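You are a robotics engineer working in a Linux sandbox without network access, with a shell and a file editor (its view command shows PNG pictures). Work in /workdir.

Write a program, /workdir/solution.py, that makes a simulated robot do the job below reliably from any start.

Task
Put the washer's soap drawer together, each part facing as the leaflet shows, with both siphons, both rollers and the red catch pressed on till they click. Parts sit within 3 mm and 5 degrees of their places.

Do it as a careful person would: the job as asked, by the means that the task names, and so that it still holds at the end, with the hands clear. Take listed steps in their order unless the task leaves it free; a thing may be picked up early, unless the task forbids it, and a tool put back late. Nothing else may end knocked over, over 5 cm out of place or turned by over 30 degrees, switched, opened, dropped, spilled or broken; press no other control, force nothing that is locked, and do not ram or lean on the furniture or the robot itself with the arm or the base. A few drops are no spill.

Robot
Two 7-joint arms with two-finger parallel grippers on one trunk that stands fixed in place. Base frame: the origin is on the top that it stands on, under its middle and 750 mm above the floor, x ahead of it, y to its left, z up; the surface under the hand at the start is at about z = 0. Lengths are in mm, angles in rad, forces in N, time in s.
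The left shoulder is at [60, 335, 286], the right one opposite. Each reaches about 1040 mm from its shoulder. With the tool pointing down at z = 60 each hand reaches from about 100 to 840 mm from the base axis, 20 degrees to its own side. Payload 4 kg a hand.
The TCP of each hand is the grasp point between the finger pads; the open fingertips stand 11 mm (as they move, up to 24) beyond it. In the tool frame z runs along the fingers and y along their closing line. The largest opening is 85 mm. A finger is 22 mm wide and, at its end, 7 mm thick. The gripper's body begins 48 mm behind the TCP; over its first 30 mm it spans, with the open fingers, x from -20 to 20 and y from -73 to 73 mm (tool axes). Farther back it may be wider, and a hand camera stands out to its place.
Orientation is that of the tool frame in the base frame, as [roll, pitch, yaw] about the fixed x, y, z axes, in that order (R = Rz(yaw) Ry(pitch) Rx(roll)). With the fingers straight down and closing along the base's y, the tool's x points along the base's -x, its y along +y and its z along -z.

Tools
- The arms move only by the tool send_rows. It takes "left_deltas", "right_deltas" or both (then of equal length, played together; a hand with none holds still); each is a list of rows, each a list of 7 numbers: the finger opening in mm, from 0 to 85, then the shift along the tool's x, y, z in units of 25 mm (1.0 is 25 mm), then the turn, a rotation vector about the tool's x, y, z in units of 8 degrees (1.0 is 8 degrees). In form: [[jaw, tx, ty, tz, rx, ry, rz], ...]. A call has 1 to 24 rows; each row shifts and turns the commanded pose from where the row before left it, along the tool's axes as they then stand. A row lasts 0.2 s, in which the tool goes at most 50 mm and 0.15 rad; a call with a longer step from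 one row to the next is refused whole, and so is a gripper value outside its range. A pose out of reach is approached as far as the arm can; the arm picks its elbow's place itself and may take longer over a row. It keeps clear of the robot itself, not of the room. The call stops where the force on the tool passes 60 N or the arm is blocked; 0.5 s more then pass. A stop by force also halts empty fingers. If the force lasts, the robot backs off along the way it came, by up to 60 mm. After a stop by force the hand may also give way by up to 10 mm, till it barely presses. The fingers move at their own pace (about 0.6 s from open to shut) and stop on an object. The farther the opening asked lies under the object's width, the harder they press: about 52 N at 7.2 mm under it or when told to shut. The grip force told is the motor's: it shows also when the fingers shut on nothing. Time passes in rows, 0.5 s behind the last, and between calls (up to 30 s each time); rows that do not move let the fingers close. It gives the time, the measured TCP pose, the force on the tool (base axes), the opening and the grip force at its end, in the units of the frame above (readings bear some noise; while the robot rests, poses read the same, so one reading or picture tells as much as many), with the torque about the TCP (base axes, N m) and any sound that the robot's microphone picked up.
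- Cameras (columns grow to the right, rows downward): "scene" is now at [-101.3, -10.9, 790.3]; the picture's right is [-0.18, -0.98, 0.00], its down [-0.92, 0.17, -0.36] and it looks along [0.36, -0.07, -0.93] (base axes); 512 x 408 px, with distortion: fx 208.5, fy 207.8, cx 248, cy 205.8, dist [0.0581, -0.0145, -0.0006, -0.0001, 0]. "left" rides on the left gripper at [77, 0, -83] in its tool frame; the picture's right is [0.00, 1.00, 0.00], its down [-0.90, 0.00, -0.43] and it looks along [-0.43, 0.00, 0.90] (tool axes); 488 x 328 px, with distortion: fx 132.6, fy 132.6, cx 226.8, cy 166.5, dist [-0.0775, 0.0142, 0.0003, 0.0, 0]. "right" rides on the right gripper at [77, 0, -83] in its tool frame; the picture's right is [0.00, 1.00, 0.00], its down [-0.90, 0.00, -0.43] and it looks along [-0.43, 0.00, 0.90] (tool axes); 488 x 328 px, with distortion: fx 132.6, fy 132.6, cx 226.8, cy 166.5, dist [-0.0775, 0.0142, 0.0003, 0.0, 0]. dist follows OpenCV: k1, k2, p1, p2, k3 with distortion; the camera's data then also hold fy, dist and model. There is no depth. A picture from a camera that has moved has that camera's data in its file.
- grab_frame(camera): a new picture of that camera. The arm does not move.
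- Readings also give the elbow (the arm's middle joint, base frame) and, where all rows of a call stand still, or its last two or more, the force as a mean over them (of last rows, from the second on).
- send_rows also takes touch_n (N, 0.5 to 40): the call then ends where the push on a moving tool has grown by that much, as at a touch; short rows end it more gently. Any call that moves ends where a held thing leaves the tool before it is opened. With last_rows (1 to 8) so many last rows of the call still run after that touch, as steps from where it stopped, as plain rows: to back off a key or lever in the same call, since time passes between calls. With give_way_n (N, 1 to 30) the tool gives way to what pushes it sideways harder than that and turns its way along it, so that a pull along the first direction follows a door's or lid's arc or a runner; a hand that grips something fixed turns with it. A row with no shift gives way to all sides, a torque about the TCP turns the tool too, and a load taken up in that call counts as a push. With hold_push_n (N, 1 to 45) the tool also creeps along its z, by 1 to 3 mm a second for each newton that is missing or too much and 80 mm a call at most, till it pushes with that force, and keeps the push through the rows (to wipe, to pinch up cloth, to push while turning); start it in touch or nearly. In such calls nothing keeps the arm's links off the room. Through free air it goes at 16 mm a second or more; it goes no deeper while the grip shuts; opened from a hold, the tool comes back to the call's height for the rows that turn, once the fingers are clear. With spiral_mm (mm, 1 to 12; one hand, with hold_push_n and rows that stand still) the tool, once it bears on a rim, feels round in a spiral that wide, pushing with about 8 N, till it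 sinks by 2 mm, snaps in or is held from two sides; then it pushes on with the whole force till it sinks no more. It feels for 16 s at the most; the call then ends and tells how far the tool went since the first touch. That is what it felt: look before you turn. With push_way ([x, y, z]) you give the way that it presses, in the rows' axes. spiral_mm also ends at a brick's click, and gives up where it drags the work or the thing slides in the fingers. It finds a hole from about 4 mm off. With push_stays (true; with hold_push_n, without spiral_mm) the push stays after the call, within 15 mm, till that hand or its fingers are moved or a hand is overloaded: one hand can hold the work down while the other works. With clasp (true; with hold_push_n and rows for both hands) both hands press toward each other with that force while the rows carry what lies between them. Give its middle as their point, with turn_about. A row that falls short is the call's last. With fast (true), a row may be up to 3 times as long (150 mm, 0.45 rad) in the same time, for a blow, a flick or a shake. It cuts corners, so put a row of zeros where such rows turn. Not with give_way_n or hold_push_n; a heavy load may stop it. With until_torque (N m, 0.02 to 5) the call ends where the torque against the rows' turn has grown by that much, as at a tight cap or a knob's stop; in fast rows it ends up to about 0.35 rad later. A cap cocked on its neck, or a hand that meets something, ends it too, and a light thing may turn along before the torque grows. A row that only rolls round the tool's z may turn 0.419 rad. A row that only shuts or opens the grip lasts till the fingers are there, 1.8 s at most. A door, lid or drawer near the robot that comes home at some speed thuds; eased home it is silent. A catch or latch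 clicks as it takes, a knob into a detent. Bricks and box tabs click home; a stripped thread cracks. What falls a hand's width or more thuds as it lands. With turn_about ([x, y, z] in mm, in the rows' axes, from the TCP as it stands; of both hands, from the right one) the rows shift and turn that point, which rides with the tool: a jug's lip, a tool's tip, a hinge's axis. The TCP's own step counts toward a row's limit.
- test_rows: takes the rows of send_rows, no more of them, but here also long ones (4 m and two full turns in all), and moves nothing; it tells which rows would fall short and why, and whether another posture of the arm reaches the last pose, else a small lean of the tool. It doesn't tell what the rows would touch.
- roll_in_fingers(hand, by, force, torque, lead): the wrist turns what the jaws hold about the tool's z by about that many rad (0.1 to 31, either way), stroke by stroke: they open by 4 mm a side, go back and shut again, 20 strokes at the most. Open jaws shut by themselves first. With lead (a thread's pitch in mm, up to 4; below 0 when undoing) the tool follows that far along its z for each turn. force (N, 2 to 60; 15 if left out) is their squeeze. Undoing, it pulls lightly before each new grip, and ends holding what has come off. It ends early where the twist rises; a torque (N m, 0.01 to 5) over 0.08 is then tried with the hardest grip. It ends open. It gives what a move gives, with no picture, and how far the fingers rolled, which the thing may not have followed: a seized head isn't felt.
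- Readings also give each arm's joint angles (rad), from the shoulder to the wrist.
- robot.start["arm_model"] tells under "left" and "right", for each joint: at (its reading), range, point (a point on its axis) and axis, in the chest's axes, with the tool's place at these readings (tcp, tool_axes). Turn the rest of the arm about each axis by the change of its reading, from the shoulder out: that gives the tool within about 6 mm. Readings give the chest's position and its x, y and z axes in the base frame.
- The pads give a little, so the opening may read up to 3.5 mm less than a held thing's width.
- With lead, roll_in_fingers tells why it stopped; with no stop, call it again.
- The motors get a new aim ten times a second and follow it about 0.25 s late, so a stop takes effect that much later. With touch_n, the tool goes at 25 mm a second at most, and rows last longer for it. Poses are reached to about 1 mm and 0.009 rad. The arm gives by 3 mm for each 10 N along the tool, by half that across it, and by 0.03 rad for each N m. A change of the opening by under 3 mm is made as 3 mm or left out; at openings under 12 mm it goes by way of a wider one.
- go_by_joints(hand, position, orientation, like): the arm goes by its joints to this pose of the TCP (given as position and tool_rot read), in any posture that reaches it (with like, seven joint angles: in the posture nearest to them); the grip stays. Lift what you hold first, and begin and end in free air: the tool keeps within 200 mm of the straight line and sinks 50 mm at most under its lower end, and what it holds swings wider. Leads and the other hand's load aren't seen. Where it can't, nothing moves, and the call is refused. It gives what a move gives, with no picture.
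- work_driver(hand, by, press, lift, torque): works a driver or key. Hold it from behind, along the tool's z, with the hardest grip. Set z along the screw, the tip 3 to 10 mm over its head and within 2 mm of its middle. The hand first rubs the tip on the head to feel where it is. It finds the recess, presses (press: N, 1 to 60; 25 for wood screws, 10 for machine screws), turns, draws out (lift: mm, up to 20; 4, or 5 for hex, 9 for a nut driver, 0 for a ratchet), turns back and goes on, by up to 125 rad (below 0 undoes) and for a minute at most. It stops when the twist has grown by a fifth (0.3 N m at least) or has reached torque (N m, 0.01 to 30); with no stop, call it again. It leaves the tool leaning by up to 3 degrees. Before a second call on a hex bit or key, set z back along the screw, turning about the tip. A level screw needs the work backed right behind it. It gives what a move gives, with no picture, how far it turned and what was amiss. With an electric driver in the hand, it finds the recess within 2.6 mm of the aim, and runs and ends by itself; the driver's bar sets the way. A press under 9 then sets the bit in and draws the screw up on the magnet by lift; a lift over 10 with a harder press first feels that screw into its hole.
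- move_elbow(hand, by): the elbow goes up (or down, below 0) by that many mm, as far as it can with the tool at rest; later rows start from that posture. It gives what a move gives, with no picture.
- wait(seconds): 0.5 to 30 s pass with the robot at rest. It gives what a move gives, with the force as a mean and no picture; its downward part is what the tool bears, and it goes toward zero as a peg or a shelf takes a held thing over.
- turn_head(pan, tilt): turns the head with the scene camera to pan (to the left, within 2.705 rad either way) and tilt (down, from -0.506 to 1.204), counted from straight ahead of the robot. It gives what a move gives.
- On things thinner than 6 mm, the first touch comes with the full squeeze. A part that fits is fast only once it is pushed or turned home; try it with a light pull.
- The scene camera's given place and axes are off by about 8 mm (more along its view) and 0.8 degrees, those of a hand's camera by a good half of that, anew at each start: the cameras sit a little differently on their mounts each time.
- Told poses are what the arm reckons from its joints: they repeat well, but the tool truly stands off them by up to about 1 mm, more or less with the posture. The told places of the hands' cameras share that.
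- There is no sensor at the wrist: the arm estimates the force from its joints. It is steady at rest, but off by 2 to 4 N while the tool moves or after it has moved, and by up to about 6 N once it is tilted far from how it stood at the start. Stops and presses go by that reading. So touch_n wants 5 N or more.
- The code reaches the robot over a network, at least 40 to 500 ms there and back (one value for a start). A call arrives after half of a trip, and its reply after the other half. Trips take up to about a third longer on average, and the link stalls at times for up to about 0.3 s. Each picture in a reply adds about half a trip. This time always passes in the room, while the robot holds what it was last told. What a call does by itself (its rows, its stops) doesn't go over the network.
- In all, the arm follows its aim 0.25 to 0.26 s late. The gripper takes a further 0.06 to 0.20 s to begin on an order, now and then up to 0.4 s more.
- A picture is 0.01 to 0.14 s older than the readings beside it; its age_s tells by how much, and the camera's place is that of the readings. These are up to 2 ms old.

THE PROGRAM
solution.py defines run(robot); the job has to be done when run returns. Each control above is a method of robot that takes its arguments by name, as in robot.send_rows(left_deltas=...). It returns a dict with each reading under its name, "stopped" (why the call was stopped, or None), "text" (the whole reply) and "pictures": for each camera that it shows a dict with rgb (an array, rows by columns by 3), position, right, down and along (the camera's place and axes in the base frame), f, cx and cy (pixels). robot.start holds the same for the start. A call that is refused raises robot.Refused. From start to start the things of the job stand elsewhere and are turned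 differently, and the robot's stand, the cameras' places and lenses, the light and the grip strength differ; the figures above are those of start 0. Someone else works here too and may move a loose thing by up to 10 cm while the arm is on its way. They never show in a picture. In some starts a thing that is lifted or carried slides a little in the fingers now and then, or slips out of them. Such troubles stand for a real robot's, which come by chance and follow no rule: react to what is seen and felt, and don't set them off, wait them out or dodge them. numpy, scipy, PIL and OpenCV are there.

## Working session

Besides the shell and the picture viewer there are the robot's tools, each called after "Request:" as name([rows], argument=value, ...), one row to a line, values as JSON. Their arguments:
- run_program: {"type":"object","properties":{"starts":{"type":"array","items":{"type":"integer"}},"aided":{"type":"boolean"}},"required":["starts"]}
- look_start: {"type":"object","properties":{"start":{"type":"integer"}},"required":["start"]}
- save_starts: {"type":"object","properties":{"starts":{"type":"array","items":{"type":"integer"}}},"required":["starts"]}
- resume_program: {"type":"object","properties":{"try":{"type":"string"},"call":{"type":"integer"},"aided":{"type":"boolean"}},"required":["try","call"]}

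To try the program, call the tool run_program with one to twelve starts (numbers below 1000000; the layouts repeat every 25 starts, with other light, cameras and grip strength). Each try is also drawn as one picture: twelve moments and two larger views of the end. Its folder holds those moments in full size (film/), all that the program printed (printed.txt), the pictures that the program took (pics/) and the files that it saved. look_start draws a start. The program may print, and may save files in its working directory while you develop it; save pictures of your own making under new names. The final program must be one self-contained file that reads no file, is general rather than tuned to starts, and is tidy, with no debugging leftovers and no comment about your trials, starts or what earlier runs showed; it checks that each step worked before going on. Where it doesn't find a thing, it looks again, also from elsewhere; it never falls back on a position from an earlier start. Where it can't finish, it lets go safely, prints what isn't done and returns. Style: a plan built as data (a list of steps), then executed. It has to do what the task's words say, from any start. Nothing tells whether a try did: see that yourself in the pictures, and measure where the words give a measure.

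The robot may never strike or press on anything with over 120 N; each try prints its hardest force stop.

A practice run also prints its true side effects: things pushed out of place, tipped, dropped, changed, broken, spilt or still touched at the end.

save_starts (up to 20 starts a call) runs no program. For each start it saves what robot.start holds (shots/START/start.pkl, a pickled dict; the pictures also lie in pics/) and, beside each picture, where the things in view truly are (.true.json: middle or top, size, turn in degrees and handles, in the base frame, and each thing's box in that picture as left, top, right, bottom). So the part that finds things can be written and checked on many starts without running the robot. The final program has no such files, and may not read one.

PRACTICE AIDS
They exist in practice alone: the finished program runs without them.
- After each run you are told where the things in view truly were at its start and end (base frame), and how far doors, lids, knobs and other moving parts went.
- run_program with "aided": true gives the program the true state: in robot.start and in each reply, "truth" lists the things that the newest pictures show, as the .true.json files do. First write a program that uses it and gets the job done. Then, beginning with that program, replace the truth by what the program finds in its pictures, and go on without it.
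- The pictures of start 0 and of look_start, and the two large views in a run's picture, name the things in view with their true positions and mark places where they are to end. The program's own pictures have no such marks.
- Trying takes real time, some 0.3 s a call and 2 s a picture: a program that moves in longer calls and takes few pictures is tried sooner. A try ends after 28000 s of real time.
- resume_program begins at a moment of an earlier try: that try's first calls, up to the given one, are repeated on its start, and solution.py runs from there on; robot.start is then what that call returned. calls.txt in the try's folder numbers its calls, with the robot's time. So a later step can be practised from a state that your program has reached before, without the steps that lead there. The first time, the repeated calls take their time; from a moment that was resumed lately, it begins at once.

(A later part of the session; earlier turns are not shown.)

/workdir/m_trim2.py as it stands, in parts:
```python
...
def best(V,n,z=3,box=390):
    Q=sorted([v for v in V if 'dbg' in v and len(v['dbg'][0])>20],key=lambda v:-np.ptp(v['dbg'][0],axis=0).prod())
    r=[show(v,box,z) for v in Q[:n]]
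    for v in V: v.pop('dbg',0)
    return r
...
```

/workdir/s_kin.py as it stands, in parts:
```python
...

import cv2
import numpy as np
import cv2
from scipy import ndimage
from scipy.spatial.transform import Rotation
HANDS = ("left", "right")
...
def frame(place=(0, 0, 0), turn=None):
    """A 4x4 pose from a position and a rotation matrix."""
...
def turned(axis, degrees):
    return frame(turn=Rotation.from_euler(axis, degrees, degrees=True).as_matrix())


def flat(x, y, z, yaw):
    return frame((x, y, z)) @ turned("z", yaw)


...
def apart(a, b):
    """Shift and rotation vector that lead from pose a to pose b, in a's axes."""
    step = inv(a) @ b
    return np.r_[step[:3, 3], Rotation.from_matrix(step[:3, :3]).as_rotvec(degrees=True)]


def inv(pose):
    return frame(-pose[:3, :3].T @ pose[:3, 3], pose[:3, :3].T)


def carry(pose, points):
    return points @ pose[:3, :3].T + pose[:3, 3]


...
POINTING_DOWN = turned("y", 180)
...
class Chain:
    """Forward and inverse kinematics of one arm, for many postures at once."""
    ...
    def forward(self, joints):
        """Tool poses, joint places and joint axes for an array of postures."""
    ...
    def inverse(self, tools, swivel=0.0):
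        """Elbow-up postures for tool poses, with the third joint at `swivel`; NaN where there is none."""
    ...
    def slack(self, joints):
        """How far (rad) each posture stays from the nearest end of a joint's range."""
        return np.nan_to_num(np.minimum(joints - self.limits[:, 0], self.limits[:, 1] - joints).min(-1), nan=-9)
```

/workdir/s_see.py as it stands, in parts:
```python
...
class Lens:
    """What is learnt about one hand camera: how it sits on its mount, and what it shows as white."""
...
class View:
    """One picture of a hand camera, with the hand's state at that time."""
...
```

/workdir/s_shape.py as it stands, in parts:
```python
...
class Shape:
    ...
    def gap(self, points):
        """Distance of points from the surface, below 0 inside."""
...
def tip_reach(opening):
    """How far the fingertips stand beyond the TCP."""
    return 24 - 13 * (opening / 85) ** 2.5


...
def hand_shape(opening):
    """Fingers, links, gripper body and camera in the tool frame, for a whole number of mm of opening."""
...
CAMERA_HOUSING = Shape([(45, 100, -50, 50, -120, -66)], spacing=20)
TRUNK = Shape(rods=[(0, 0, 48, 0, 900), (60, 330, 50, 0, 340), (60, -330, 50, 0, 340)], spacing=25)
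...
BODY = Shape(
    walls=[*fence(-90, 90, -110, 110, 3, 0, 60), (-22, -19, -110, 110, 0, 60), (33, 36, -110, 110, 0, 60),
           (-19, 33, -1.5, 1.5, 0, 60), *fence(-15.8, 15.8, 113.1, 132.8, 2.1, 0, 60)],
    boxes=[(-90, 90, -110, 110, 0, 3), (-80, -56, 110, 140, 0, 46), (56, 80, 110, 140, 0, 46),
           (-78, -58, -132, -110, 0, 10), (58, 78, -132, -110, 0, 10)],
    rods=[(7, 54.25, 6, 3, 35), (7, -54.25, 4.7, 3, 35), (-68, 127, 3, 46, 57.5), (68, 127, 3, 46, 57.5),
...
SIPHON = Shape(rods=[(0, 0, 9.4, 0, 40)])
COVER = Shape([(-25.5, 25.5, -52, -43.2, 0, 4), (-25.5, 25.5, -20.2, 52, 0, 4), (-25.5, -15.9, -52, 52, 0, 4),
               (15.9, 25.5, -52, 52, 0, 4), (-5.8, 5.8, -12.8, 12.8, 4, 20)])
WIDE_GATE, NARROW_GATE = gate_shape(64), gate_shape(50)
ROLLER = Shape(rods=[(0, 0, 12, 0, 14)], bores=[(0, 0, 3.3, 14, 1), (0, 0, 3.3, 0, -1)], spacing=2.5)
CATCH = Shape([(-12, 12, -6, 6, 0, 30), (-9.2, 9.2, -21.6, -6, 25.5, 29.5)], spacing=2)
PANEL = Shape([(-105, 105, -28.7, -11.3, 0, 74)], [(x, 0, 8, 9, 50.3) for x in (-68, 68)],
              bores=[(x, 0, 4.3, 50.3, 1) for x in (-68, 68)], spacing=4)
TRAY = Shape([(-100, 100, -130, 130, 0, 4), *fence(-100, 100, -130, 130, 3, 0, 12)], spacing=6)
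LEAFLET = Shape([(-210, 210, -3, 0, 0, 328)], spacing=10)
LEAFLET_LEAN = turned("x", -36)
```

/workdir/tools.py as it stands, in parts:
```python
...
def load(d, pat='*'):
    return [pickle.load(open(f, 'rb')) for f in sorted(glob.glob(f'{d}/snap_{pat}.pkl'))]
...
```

View /workdir/v/a.png

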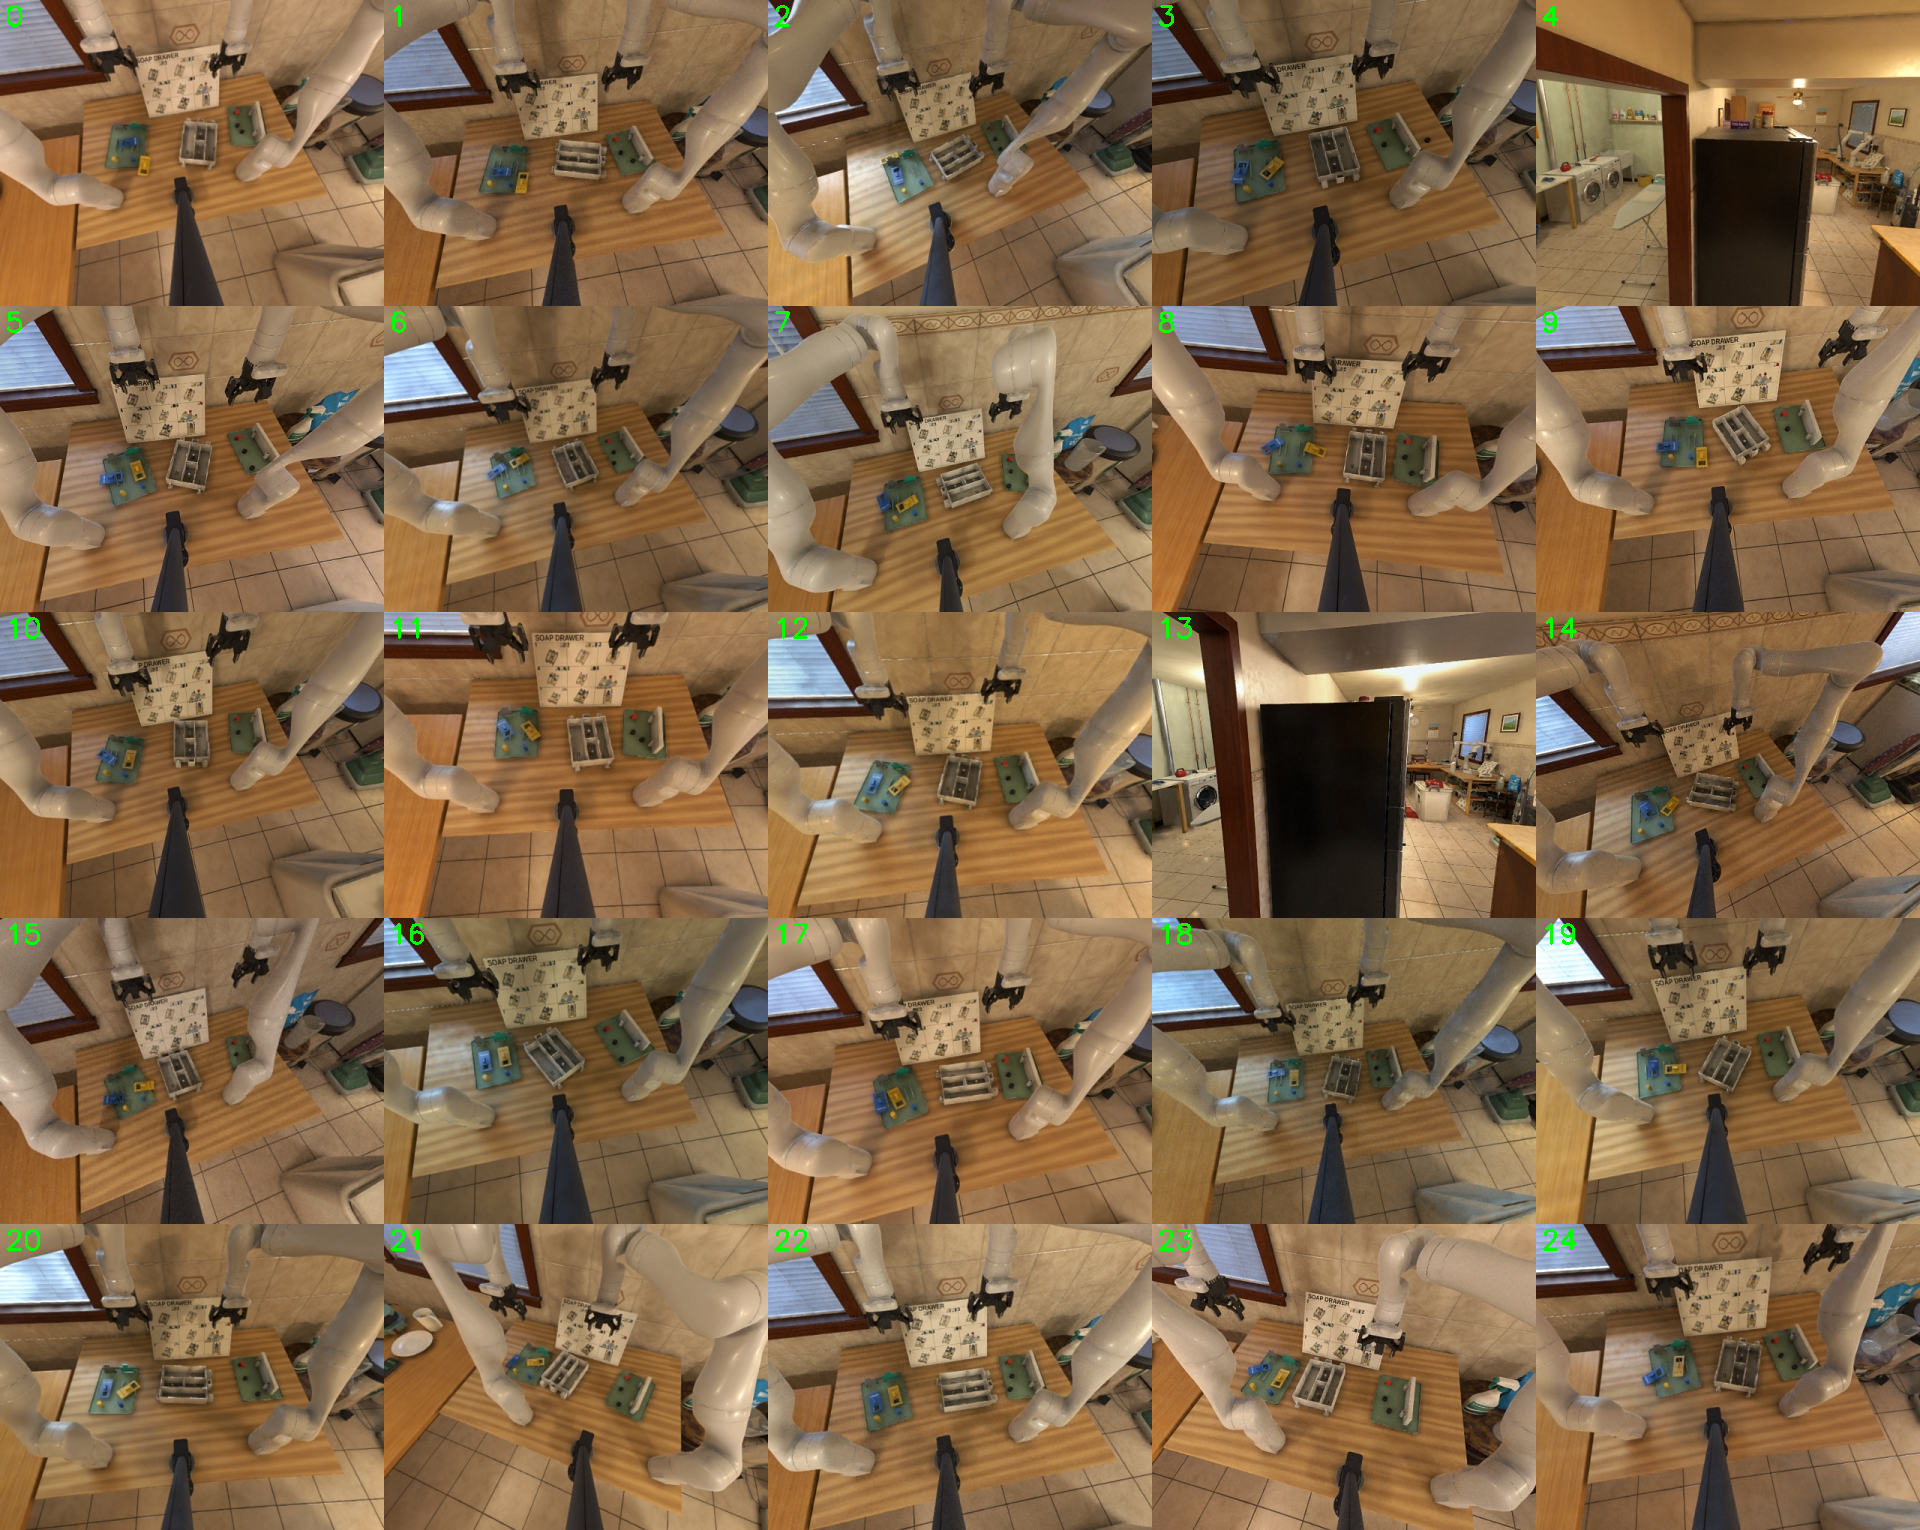

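View /workdir/v/b.png

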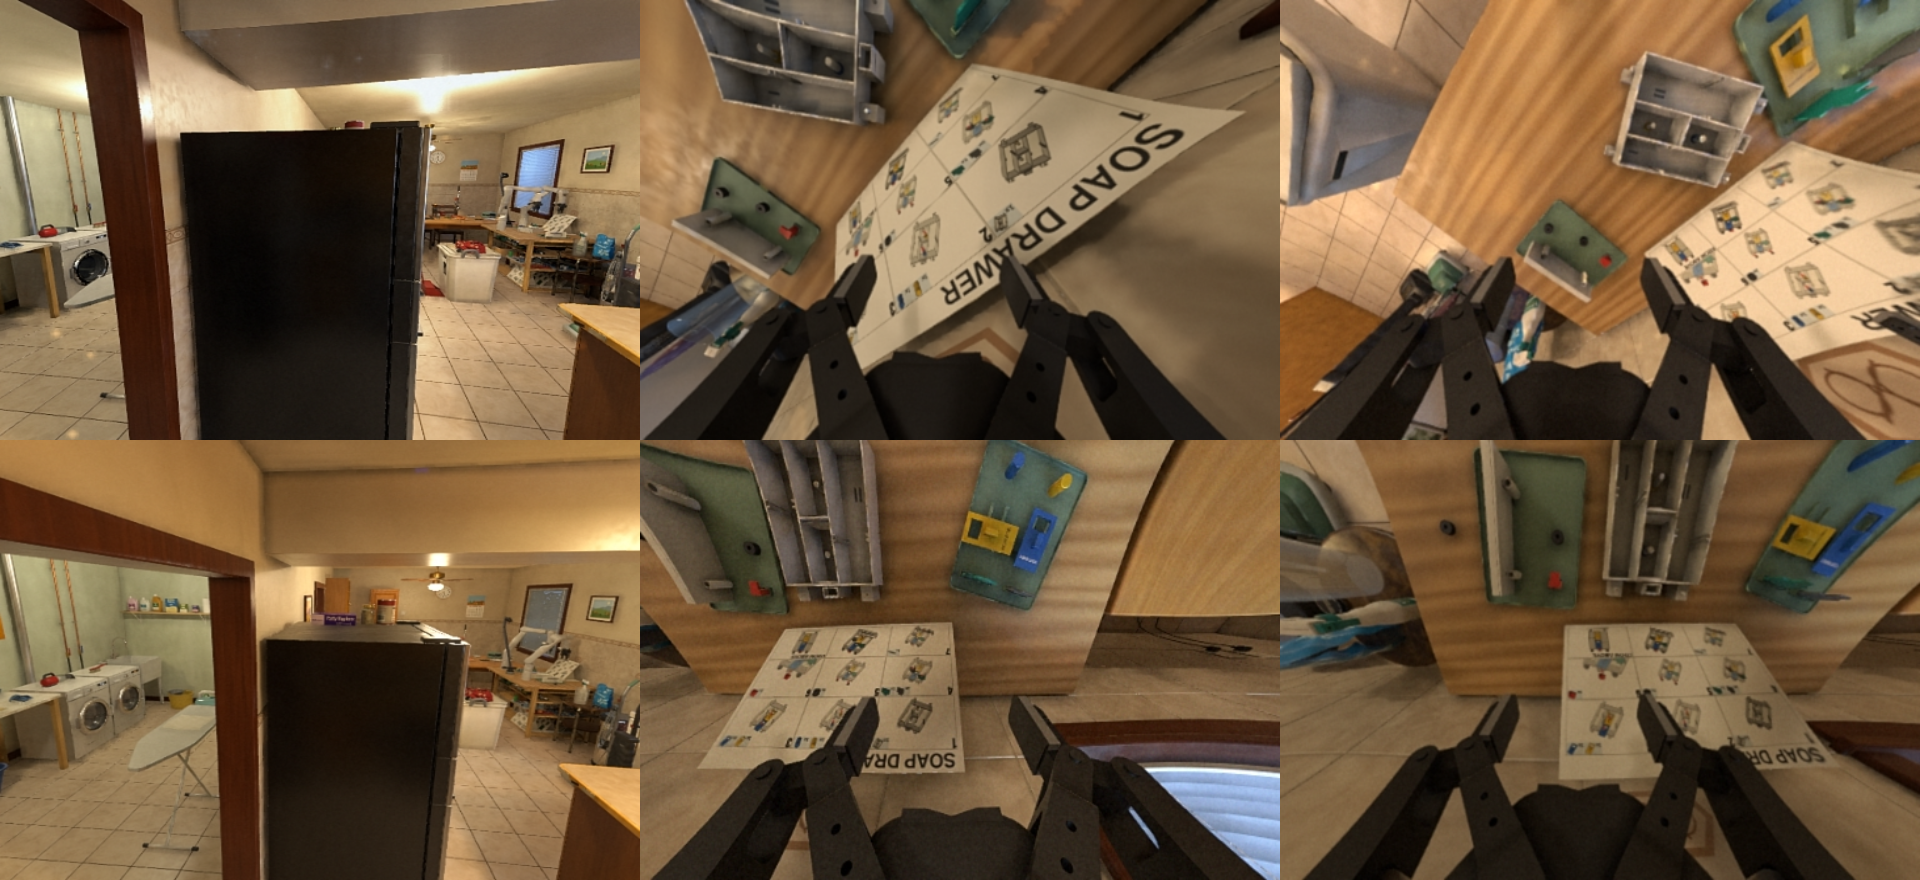

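```bash
cd /workdir && sed -i '0,/^import cv2$/{//d}' s_kin.py && python - <<'E'
s=open('/workdir/s_kin.py').read()
s=s.replace("import numpy as np\nimport cv2\n","import cv2\nimport numpy as np\n")
open('/workdir/s_kin.py','w').write(s)
E
head -12 s_kin.py
cat > dev.py <<'E'
import json,pickle,numpy as np
def truths(s):
    T=[];seen=set()
    for c in ('scene','left','right'):
        try: d=json.load(open(f'shots/{s}/pics/000_{c}.true.json'))
        except FileNotFoundError: continue
        for t in d['things']:
            k=(t['name'],tuple(t.get('centre',[])))
            if k in seen or 'yaw' not in t: continue
            seen.add(k); T.append(t)
    return T
def start(s): return pickle.load(open(f'shots/{s}/start.pkl','rb'))
E
python - <<'E'
import sys; sys.path.insert(0,'/workdir')
import dev,numpy as np
for s in range(25):
    T=dev.truths(s); d=dev.start(s)
    g=lambda n:[(*map(int,t['centre'][:2]),int(t['yaw'])) for t in T if t['name']==n]
    print(s,len(T),'body',g('soap drawer body'),'leaf',g('soap drawer leaflet'),'ins',g('soap drawer insert tray'),'trim',g('soap drawer trim tray'),'L',np.int_(d['left_position']),int(np.degrees(d['left_tool_rot'][2])),'R',np.int_(d['right_position']),int(np.degrees(d['right_tool_rot'][2])))
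E
```

```text
import functools
from dataclasses import dataclass, field

import cv2
import numpy as np
from scipy import ndimage
from scipy.spatial.transform import Rotation

HANDS = ("left", "right")
UP = np.array([0.0, 0.0, 1.0])


0 14 body [(260, -134, -107)] leaf [(585, -100, -90)] ins [(332, 249, -100)] trim [(323, -431, -101)] L [437 141 345] 180 R [ 463 -283  256] -179
1 14 body [(308, -125, 164)] leaf [(589, -59, -90)] ins [(328, 253, -100)] trim [(331, -410, -85)] L [452  82 346] -180 R [ 454 -298  329] 179
2 14 body [(294, -194, -169)] leaf [(585, -200, -90)] ins [(300, 90, -82)] trim [(331, -519, -95)] L [458 -26 363] -180 R [ 402 -364  321] 179
3 14 body [(306, -102, 90)] leaf [(580, -60, -90)] ins [(326, 232, -88)] trim [(319, -404, -85)] L [446 109 312] 179 R [ 461 -288  282] 179
4 14 body [(282, -136, -92)] leaf [(575, -101, -89)] ins [(297, 226, -105)] trim [(310, -377, -95)] L [454  75 341] 179 R [ 463 -283  323] 179
5 14 body [(305, -115, -112)] leaf [(583, -25, -92)] ins [(309, 184, -77)] trim [(350, -462, -83)] L [457  49 362] -179 R [ 346 -302  355] 179
6 14 body [(289, -118, -80)] leaf [(585, -100, -90)] ins [(322, 220, -80)] trim [(329, -417, -83)] L [361 104 346] 179 R [ 457 -294  341] 179
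7 14 body [(323, -171, 5)] leaf [(585, -150, -90)] ins [(328, 155, -89)] trim [(330, -517, -111)] L [458  48 362] 180 R [ 481 -402  302] -180
8 14 body [(261, -88, -93)] leaf [(538, -19, -89)] ins [(274, 269, -85)] trim [(277, -336, -99)] L [438 138 286] 179 R [ 486 -242  284] 179
9 14 body [(347, -133, 114)] leaf [(635, -150, -90)] ins [(342, 151, -95)] trim [(359, -428, -89)] L [455  67 276] -180 R [ 468 -490  271] -179
10 13 body [(317, -140, 78)] leaf [(585, -100, -90)] ins [(309, 236, -108)] trim [(321, -470, -103)] L [454  68 274] 179 R [ 459 -290  343] 179
11 14 body [(321, -112, -86)] leaf [(633, -89, -91)] ins [(387, 229, -89)] trim [(365, -386, -100)] L [427 169 361] 179 R [ 493 -228  317] 179
12 14 body [(264, -81, -106)] leaf [(536, -61, -90)] ins [(270, 302, -103)] trim [(266, -383, -88)] L [421 185 309] 179 R [ 486 -242  308] -179
13 12 body [(326, -138, -11)] leaf [(555, 60, -45)] ins [] trim [(635, -362, -42)] L [537  85 284] -179 R [ 423 -340  331] -179
14 14 body [(259, -122, 148)] leaf [(532, -163, -90)] ins [(281, 215, -94)] trim [(272, -424, -88)] L [451  87 318] 179 R [ 433 -328  263] 179
15 14 body [(272, -102, -88)] leaf [(528, -147, -91)] ins [(267, 180, -78)] trim [(273, -527, -106)] L [459 -10 362] 179 R [ 475 -506  322] -179
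16 14 body [(280, -8, -61)] leaf [(585, 0, -90)] ins [(321, 272, -84)] trim [(335, -370, -73)] L [411 204 300] -179 R [ 496 -219  279] 179
17 14 body [(310, -152, 177)] leaf [(580, -68, -90)] ins [(314, 164, -78)] trim [(313, -428, -98)] L [368  71 339] 179 R [ 449 -305  319] 180
18 14 body [(237, -93, -112)] leaf [(535, -50, -90)] ins [(284, 237, -92)] trim [(275, -363, -95)] L [425 174 260] 179 R [ 413 -202  353] 179
19 13 body [(240, -82, -126)] leaf [(526, -20, -87)] ins [] trim [(270, -380, -90)] L [456  58 363] 180 R [ 479 -255  313] 179
20 14 body [(353, -35, 174)] leaf [(629, -88, -90)] ins [(364, 309, -94)] trim [(380, -402, -89)] L [436 144 333] -179 R [ 497 -220  263] 179
21 14 body [(362, 218, 78)] leaf [(635, 150, -90)] ins [(362, 450, -90)] trim [(375, -162, -102)] L [399 483 311] 179 R [452  84 310] -180
22 14 body [(288, -138, 178)] leaf [(579, -94, -90)] ins [(317, 244, -79)] trim [(327, -448, -97)] L [445 112 311] -179 R [ 401 -223  359] 179
23 14 body [(354, 222, -92)] leaf [(625, 175, -92)] ins [(346, 471, -94)] trim [(368, -138, -91)] L [378 558 330] 179 R [376   3 300] 179
24 14 body [(275, -139, -109)] leaf [(578, -109, -90)] ins [(312, 160, -81)] trim [(319, -407, -82)] L [451  88 282] 179 R [ 505 -460  289] -179
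```

```bash
cd /workdir && cat > s_parts.py <<'E'


# ---------------------------------------------------------------- the parts and the plan

@dataclass(eq=False)
class Thing:
    """Something on the table; `pose` is None till it has been seen."""
    name: str
    shape: Shape
    pose: np.ndarray = None


@dataclass(frozen=True)
class Kind:
    """How one sort of part is held and put in."""
    width: float        # between the pads
    pinch: tuple        # the middle of the stretch that the pads hold, in the part's frame
    depth: float        # the height of that stretch
    closings: tuple     # the turns of the hand about the part's z that hold it
    alike: tuple        # the turns about its z that leave the part the same
    entry: float        # how far above its seat it first meets the drawer
    clicks: bool


ROUND = tuple(range(0, 360, 15))
SIPHONS = Kind(18.8, (0, 0, 30), 20, (0,), ROUND, 32, True)
COVERS = Kind(11.5, (0, 0, 13.5), 13, (90, 270), (0,), 8, False)
GATES = Kind(4, (0, 0, 67), 16, (0,), (0, 180), 57, False)
ROLLERS = Kind(24, (0, 0, 8.2), 11.6, (0,), ROUND, 11.5, True)
CATCHES = Kind(24, (0, 0, 24), 12, (90, 270), (0,), 15, True)
PANELS = Kind(17.4, (0, -20, 62), 24, (0, 180), (0,), 39, False)


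@dataclass(frozen=True)
class Step:
    """One part, and its seat in the drawer's frame."""
    name: str
    colour: str
    shape: Shape
    kind: Kind
    seat: tuple


PLAN = [
    Step("softener siphon", "blue", SIPHON, SIPHONS, (7, 54.25, 3)),
    Step("bleach siphon", "yellow", SIPHON, SIPHONS, (7, -54.25, 3)),
    Step("softener cover", "blue", COVER, COVERS, (7, 54.25, 52.5)),
    Step("bleach cover", "yellow", COVER, COVERS, (7, -54.25, 52.5)),
    Step("wide gate", "green", WIDE_GATE, GATES, (-54.5, 30, 3)),
    Step("narrow gate", "dark", NARROW_GATE, GATES, (61.5, -20, 3)),
    Step("left roller", "black", ROLLER, ROLLERS, (-68, 127, 46)),
    Step("right roller", "black", ROLLER, ROLLERS, (68, 127, 46)),
    Step("release catch", "red", CATCH, CATCHES, (0, 123, 45)),
    Step("front panel", "white", PANEL, PANELS, (0, -122, 1)),
]
E
cat > s_arm.py <<'E'


# ---------------------------------------------------------------- one arm

class Trouble(Exception):
    """Something didn't go as planned."""


class Arm:
    """One arm's readings, moves and camera."""

    def __init__(self, robot, name, readings):
        self.robot, self.name, self.readings = robot, name, readings
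        chest = frame(readings["chest position"], np.array(readings["chest axes"]).T)
        self.chain = Chain(readings["arm_model"][name], chest)
        self.shoulder = self.chain.forward(np.zeros(7))[1][0, 1]
        self.lens = Lens()
        self.jaw = 85.0
        self.load = None
        self.grasp = None

    def read(self, key):
        return np.array(self.readings[f"{self.name}_{key}"], float)

    @property
    def tool(self):
        return frame(self.read("position"), Rotation.from_euler("xyz", self.read("tool_rot")).as_matrix())

    @property
    def joints(self):
        return self.read("joint angles")

    @property
    def opening(self):
        return float(self.read("width"))

    def call(self, control, **arguments):
        reply = control(**arguments)
        self.readings.update(reply)
        return reply

    def send(self, rows, **options):
        return self.call(self.robot.send_rows, **{f"{self.name}_deltas": rows}, **options)

    def still(self, count=1):
        return [[self.jaw, 0, 0, 0, 0, 0, 0]] * count

    def grip(self, opening):
        self.jaw = float(opening)
        return self.send(self.still())

    def glide(self, goal, pace=30.0, **options):
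        """Moves the tool in a straight line, by at most `pace` mm a row."""
        step = apart(self.tool, goal)
        count = int(max(1, np.ceil(np.linalg.norm(step[:3]) / pace), np.ceil(np.linalg.norm(step[3:]) / 6)))
        turn = Rotation.from_rotvec(np.outer(np.arange(count), step[3:] / count), degrees=True)
        rows = [[self.jaw, *map(float, shift / 25), *map(float, step[3:] / count / 8)]
                for shift in turn.inv().apply(step[:3] / count)]
        for first in range(0, count, 24):
            reply = self.send(rows[first:first + 24], **options)
            if reply["stopped"]:
                break
        return reply

    def settle(self, goal, within=0.15):
        """Trims the tool's pose by its readings."""
        for _ in range(3):
            miss = apart(self.tool, goal)
            if np.abs(miss[:3]).max() < within and np.abs(miss[3:]).max() < within:
                break
            self.glide(goal)

    def swing(self, joints):
        """Goes to a posture joint by joint, in halves where the robot won't do it in one."""
        goal = self.chain.forward(joints)[0][0]
        try:
            reply = self.call(self.robot.go_by_joints, hand=self.name, position=goal[:3, 3].tolist(),
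                              orientation=Rotation.from_matrix(goal[:3, :3]).as_euler("xyz").tolist(),
                              like=joints.tolist())
        except self.robot.Refused as refusal:
            if np.abs(joints - self.joints).max() < 0.5:
                raise Trouble(f"the {self.name} arm can't get there ({refusal})")
            self.swing((self.joints + joints) / 2)
            return self.swing(joints)
        if reply["stopped"]:
            raise Trouble(reply["stopped"])

    def look(self):
        picture = self.robot.grab_frame(camera=self.name)["pictures"][self.name]
        return View(picture, self.lens, self.tool, self.opening)

    def balls(self, joints):
        """Centres (for each posture) and radii of balls that enclose the arm, its hand and its load."""
        tools, corners, _ = self.chain.forward(joints)
        half = self.opening / 2
        hand = [(0, side * (half + y), z, radius) for side in (1, -1) for y, z, radius in ((4, 11, 14), (18, -25, 24))]
        hand += [(x, side * y, z, radius) for side in (1, -1) for x, y, z, radius in ((0, 45, -63, 34), (73, 25, -93, 40))]
        hand += [(0, 0, z, 48) for z in (-110, -175, -240, -310)]
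        if self.load:
            points = carry(inv(self.grasp), self.load.shape.points)
            hand += [(*point, 6) for point in points[::max(1, len(points) // 30)]]
        hand = np.array(hand)
        centres = [hand[:, :3] @ tools[:, :3, :3].transpose(0, 2, 1) + tools[:, None, :3, 3]]
        share = np.array([0.25, 0.5, 0.75, 1])[:, None]
        centres += [corners[:, None, a] * (1 - share) + corners[:, None, b] * share for a, b in ((1, 3), (3, 5))]
        return np.concatenate(centres, 1), np.r_[hand[:, 3], np.full(8, 52)]


# ---------------------------------------------------------------- keeping clear

def clearance(shape, pose, others):
    """The least distance between a shape and others, up to 30 mm."""
    least = min(30.0, carry(pose, shape.points)[:, 2].min())
    for other, place in others:
        step = inv(place) @ pose
        for a, b, into in ((shape, other, step), (other, shape, inv(step))):
            points = carry(into, a.points)
            near = ((points > b.points.min(0) - least) & (points < b.points.max(0) + least)).all(1)
            least = min(least, b.gap(points[near]).min(initial=least))
            if least <= 0:
                return least
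    return least


def hand_clearance(tool, opening, others):
    return min(clearance(hand_shape(round(opening)), tool, others), clearance(CAMERA_HOUSING, tool, others))


def grasp_of(kind, closing, tilt):
    """The tool's pose in a part's frame, leaning by `tilt` about the closing line."""
    lean = np.radians(tilt)
    beyond = (kind.depth / 2 - 11 * abs(np.sin(lean))) / np.cos(lean)
    return (frame(kind.pinch) @ turned("z", closing) @ turned("y", -tilt) @ POINTING_DOWN
            @ frame((0, 0, beyond - tip_reach(kind.width))))
E
cat > k2.py <<'E'
exec(''.join(open(f).read() for f in ('s_kin.py','s_shape.py','s_see.py','s_parts.py','s_arm.py')))
import dev,time
np.set_printoptions(suppress=True,precision=2,linewidth=170)
OFF={'soap drawer body':(0,4,30),'release catch':(0,-8,15),'drawer front panel':(0,-10.5,37),'glide roller':(0,0,7),'siphon':(0,0,20),'cover':(0,0,10),'gate':(0,0,37.5)}
def tp(t):
    o=[v for k,v in OFF.items() if k in t['name']]
    o=o[0] if o else (0,0,t['centre'][2])
    return flat(*t['centre'],t['yaw'])@frame(-np.array(o,float))
NM={'left roller':'glide roller','right roller':'glide roller','front panel':'drawer front panel'}
def ease(arm,tools,lift):
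    tools=np.array(tools); c=np.zeros(len(tools))
    qs=[]
    for h in (0,lift):
        q=arm.chain.inverse(frame((0,0,h))@tools); qs.append(q)
        sl=np.minimum(arm.chain.slack(q),np.nan_to_num(np.abs(q[:,5])-0.15,nan=-9))
        sl=np.minimum(sl,np.nan_to_num(q[:,3]-0.3,nan=-9))
        c=np.maximum(c,np.where(sl<0.04,99,(np.maximum(0,0.3-sl)/0.15)**2))
    c[~(np.abs(qs[0]-qs[1]).max(1)<0.8)]=99
    return c
for s in range(25):
    d=dev.start(s); T=dev.truths(s); arms=[Arm(None,h,d) for h in HANDS]
    body=tp([t for t in T if t['name']=='soap drawer body'][0]); 
    lf=[t for t in T if 'leaflet' in t['name']][0]; leaf=flat(*lf['centre'][:2],0,lf['yaw'])@frame((0,-96.5,0))@LEAFLET_LEAN
    things={}
    for st in PLAN:
        c=[t for t in T if t['name']==NM.get(st.name,st.name)]
        if c: things[st.name]=Thing(st.name,st.shape,tp(c[-1 if st.name=='right roller' else 0]))
    fixed=[(BODY,body),(LEAFLET,leaf),(TRUNK,frame())]+[(TRAY,tp(t)) for t in T if 'tray' in t['name']]
    out=[];t0=time.time()
    for st in PLAN:
        if st.name not in things: out.append('--'); continue
        th=things[st.name]; k=st.kind; others=fixed+[(o.shape,o.pose) for o in things.values() if o is not th]
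        seat=body@frame(st.seat); opts=[]
        for arm in arms:
          for cl in k.closings:
            for tilt in (0,10,-10,20,-20,30,-30):
                G=grasp_of(k,cl,tilt); ends=[]
                for P,lift in ((th.pose,70),(seat,k.entry+25)):
                    tools=[P@turned('z',a)@G for a in k.alike]; c=ease(arm,tools,lift); ends.append((tools,c))
                opts.append(((tilt/10)**2+ends[0][1].min()+ends[1][1].min(),arm,tilt,ends))
        opts.sort(key=lambda o:o[0]); best=None
        for c0,arm,tilt,ends in opts:
            if c0>90 or best and c0>best[0]: break
            tot=(tilt/10)**2; cls=[]
            for tools,c in ends:
                b=(99,0)
                for i in np.argsort(c):
                    if c[i]>=b[0]: break
                    g=hand_clearance(tools[i],k.width+8,others); cc=c[i]+(99 if g<0.5 else max(0,2-g))
                    if cc<b[0]: b=(cc,g)
                tot+=b[0]; cls.append(b[1])
            if not best or tot<best[0]: best=(tot,arm.name[0],tilt,cls)
        out.append(f'{best[1]}{best[2]}:{best[0]:.1f}' if best and best[0]<90 else 'XXXX')
        th.pose=seat
    print(s,' '.join(f'{o:9s}' for o in out),round(time.time()-t0,1))
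E
python k2.py
```

```text
0 r0:0.7    r10:1.3   r0:0.1    r0:1.9    l0:0.0    l0:0.0    l-10:1.0  r10:1.0   r0:0.0    r0:2.7    2.6
1 r-10:1.1  r0:0.0    r0:0.7    r0:0.0    l0:0.0    l0:0.0    l-10:1.6  l10:1.0   r0:2.9    r0:0.2    2.7
2 l0:0.1    r10:1.0   l0:0.7    XXXX      l0:0.0    l0:0.0    r10:1.8   r20:6.5   r0:1.5    r0:0.0    2.8
3 r0:0.6    r0:0.0    r0:0.1    r0:0.0    l0:0.0    l0:0.0    r10:3.8   l10:1.0   r0:1.5    r0:0.4    2.6
4 r0:0.2    r-10:1.5  r0:0.0    l-10:1.2  l0:0.0    l0:0.0    r10:1.0   l0:0.2    r0:0.2    XXXX      2.6
5 r0:0.1    r0:0.8    r0:0.0    r0:0.2    l0:0.0    l0:0.0    r10:3.8   r10:1.0   r0:0.0    r0:0.4    2.7
6 r0:0.0    r-10:1.4  r0:0.0    l0:0.1    l0:0.0    l0:0.0    l-20:5.3  l10:1.0   r0:0.1    r10:4.8   2.9
7 r0:0.1    r0:1.0    r0:0.0    r0:0.3    l0:0.0    l0:0.0    r-20:6.0  r10:1.0   r0:0.0    r0:0.9    2.9
8 r0:0.1    r10:1.0   r10:2.7   r0:0.7    l0:0.0    l0:0.0    l0:0.0    l0:0.0    l0:0.1    XXXX      2.6
9 r0:0.8    r0:0.0    r0:0.1    r0:0.0    l0:0.0    l0:0.0    r10:2.9   r10:1.1   r0:2.9    r0:0.0    2.7
10 r0:0.9    r0:0.0    r0:0.3    r0:0.0    l0:0.0    l0:0.0    l20:4.0   r10:1.0   r0:1.5    r0:0.0    2.7
11 r0:0.0    r10:1.0   l0:0.1    l0:0.0    l0:0.0    l0:0.0    l-10:1.0  l10:1.0   r0:0.0    r0:2.9    2.7
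12 r0:0.1    r10:1.0   l10:2.3   r0:0.2    r0:0.0    l0:0.0    l0:0.0    l0:0.0    r10:1.0   XXXX      2.7
13 l0:0.1    --        r0:0.0    r0:0.3    r0:0.0    r0:0.0    r0:0.0    r0:0.0    r0:0.0    r10:1.3   2.4
14 l10:3.2   r0:0.1    r10:1.3   r0:0.0    l0:0.0    l0:0.0    l-10:1.2  l10:1.0   l30:10.6  r-10:1.2  2.8
15 r0:0.1    r10:1.1   r0:0.0    l0:0.8    l0:0.0    l0:0.1    l-20:7.2  r10:1.1   r0:0.1    r10:3.1   2.9
16 r0:0.0    r0:0.2    r0:0.2    r0:0.0    l0:0.0    l0:0.0    l0:0.0    l0:0.1    r0:0.2    r0:1.4    2.6
17 l10:1.0   r0:0.1    r0:0.9    r0:0.0    l0:0.0    l0:0.0    l10:1.0   l-10:1.0  r0:1.9    r0:0.5    2.7
18 r0:0.6    r10:1.0   r0:0.1    r0:0.6    l0:0.0    l0:0.0    l0:0.0    l0:0.0    r0:0.9    XXXX      2.7
19 r0:0.7    r0:0.7    r0:0.1    r0:0.1    l0:0.0    l0:0.1    r10:1.2   l0:0.0    r10:1.0   XXXX      2.8
20 r0:0.0    r10:1.0   l0:0.8    r0:0.0    l0:0.0    l0:0.0    l-10:1.0  l-10:1.0  r0:0.0    r0:0.0    2.9
21 l10:2.9   l10:1.0   l0:1.0    l0:0.2    l0:0.0    l0:0.0    r10:1.0   r0:0.0    r0:0.0    l0:0.0    3.1
22 r-10:1.2  r0:0.2    r-10:1.2  r0:0.0    l0:0.0    l0:0.0    l10:1.0   l-10:3.8  r0:2.7    r0:0.1    3.0
23 l10:2.3   l10:1.8   l0:0.0    l10:1.0   l0:0.0    l0:0.0    l0:0.0    l0:0.0    l0:0.0    r0:0.0    2.9
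24 r0:0.6    r10:1.2   r0:0.0    l0:0.6    l0:0.0    l0:0.0    l-10:1.0  l10:1.0   r0:0.2    r0:2.4    2.7
```

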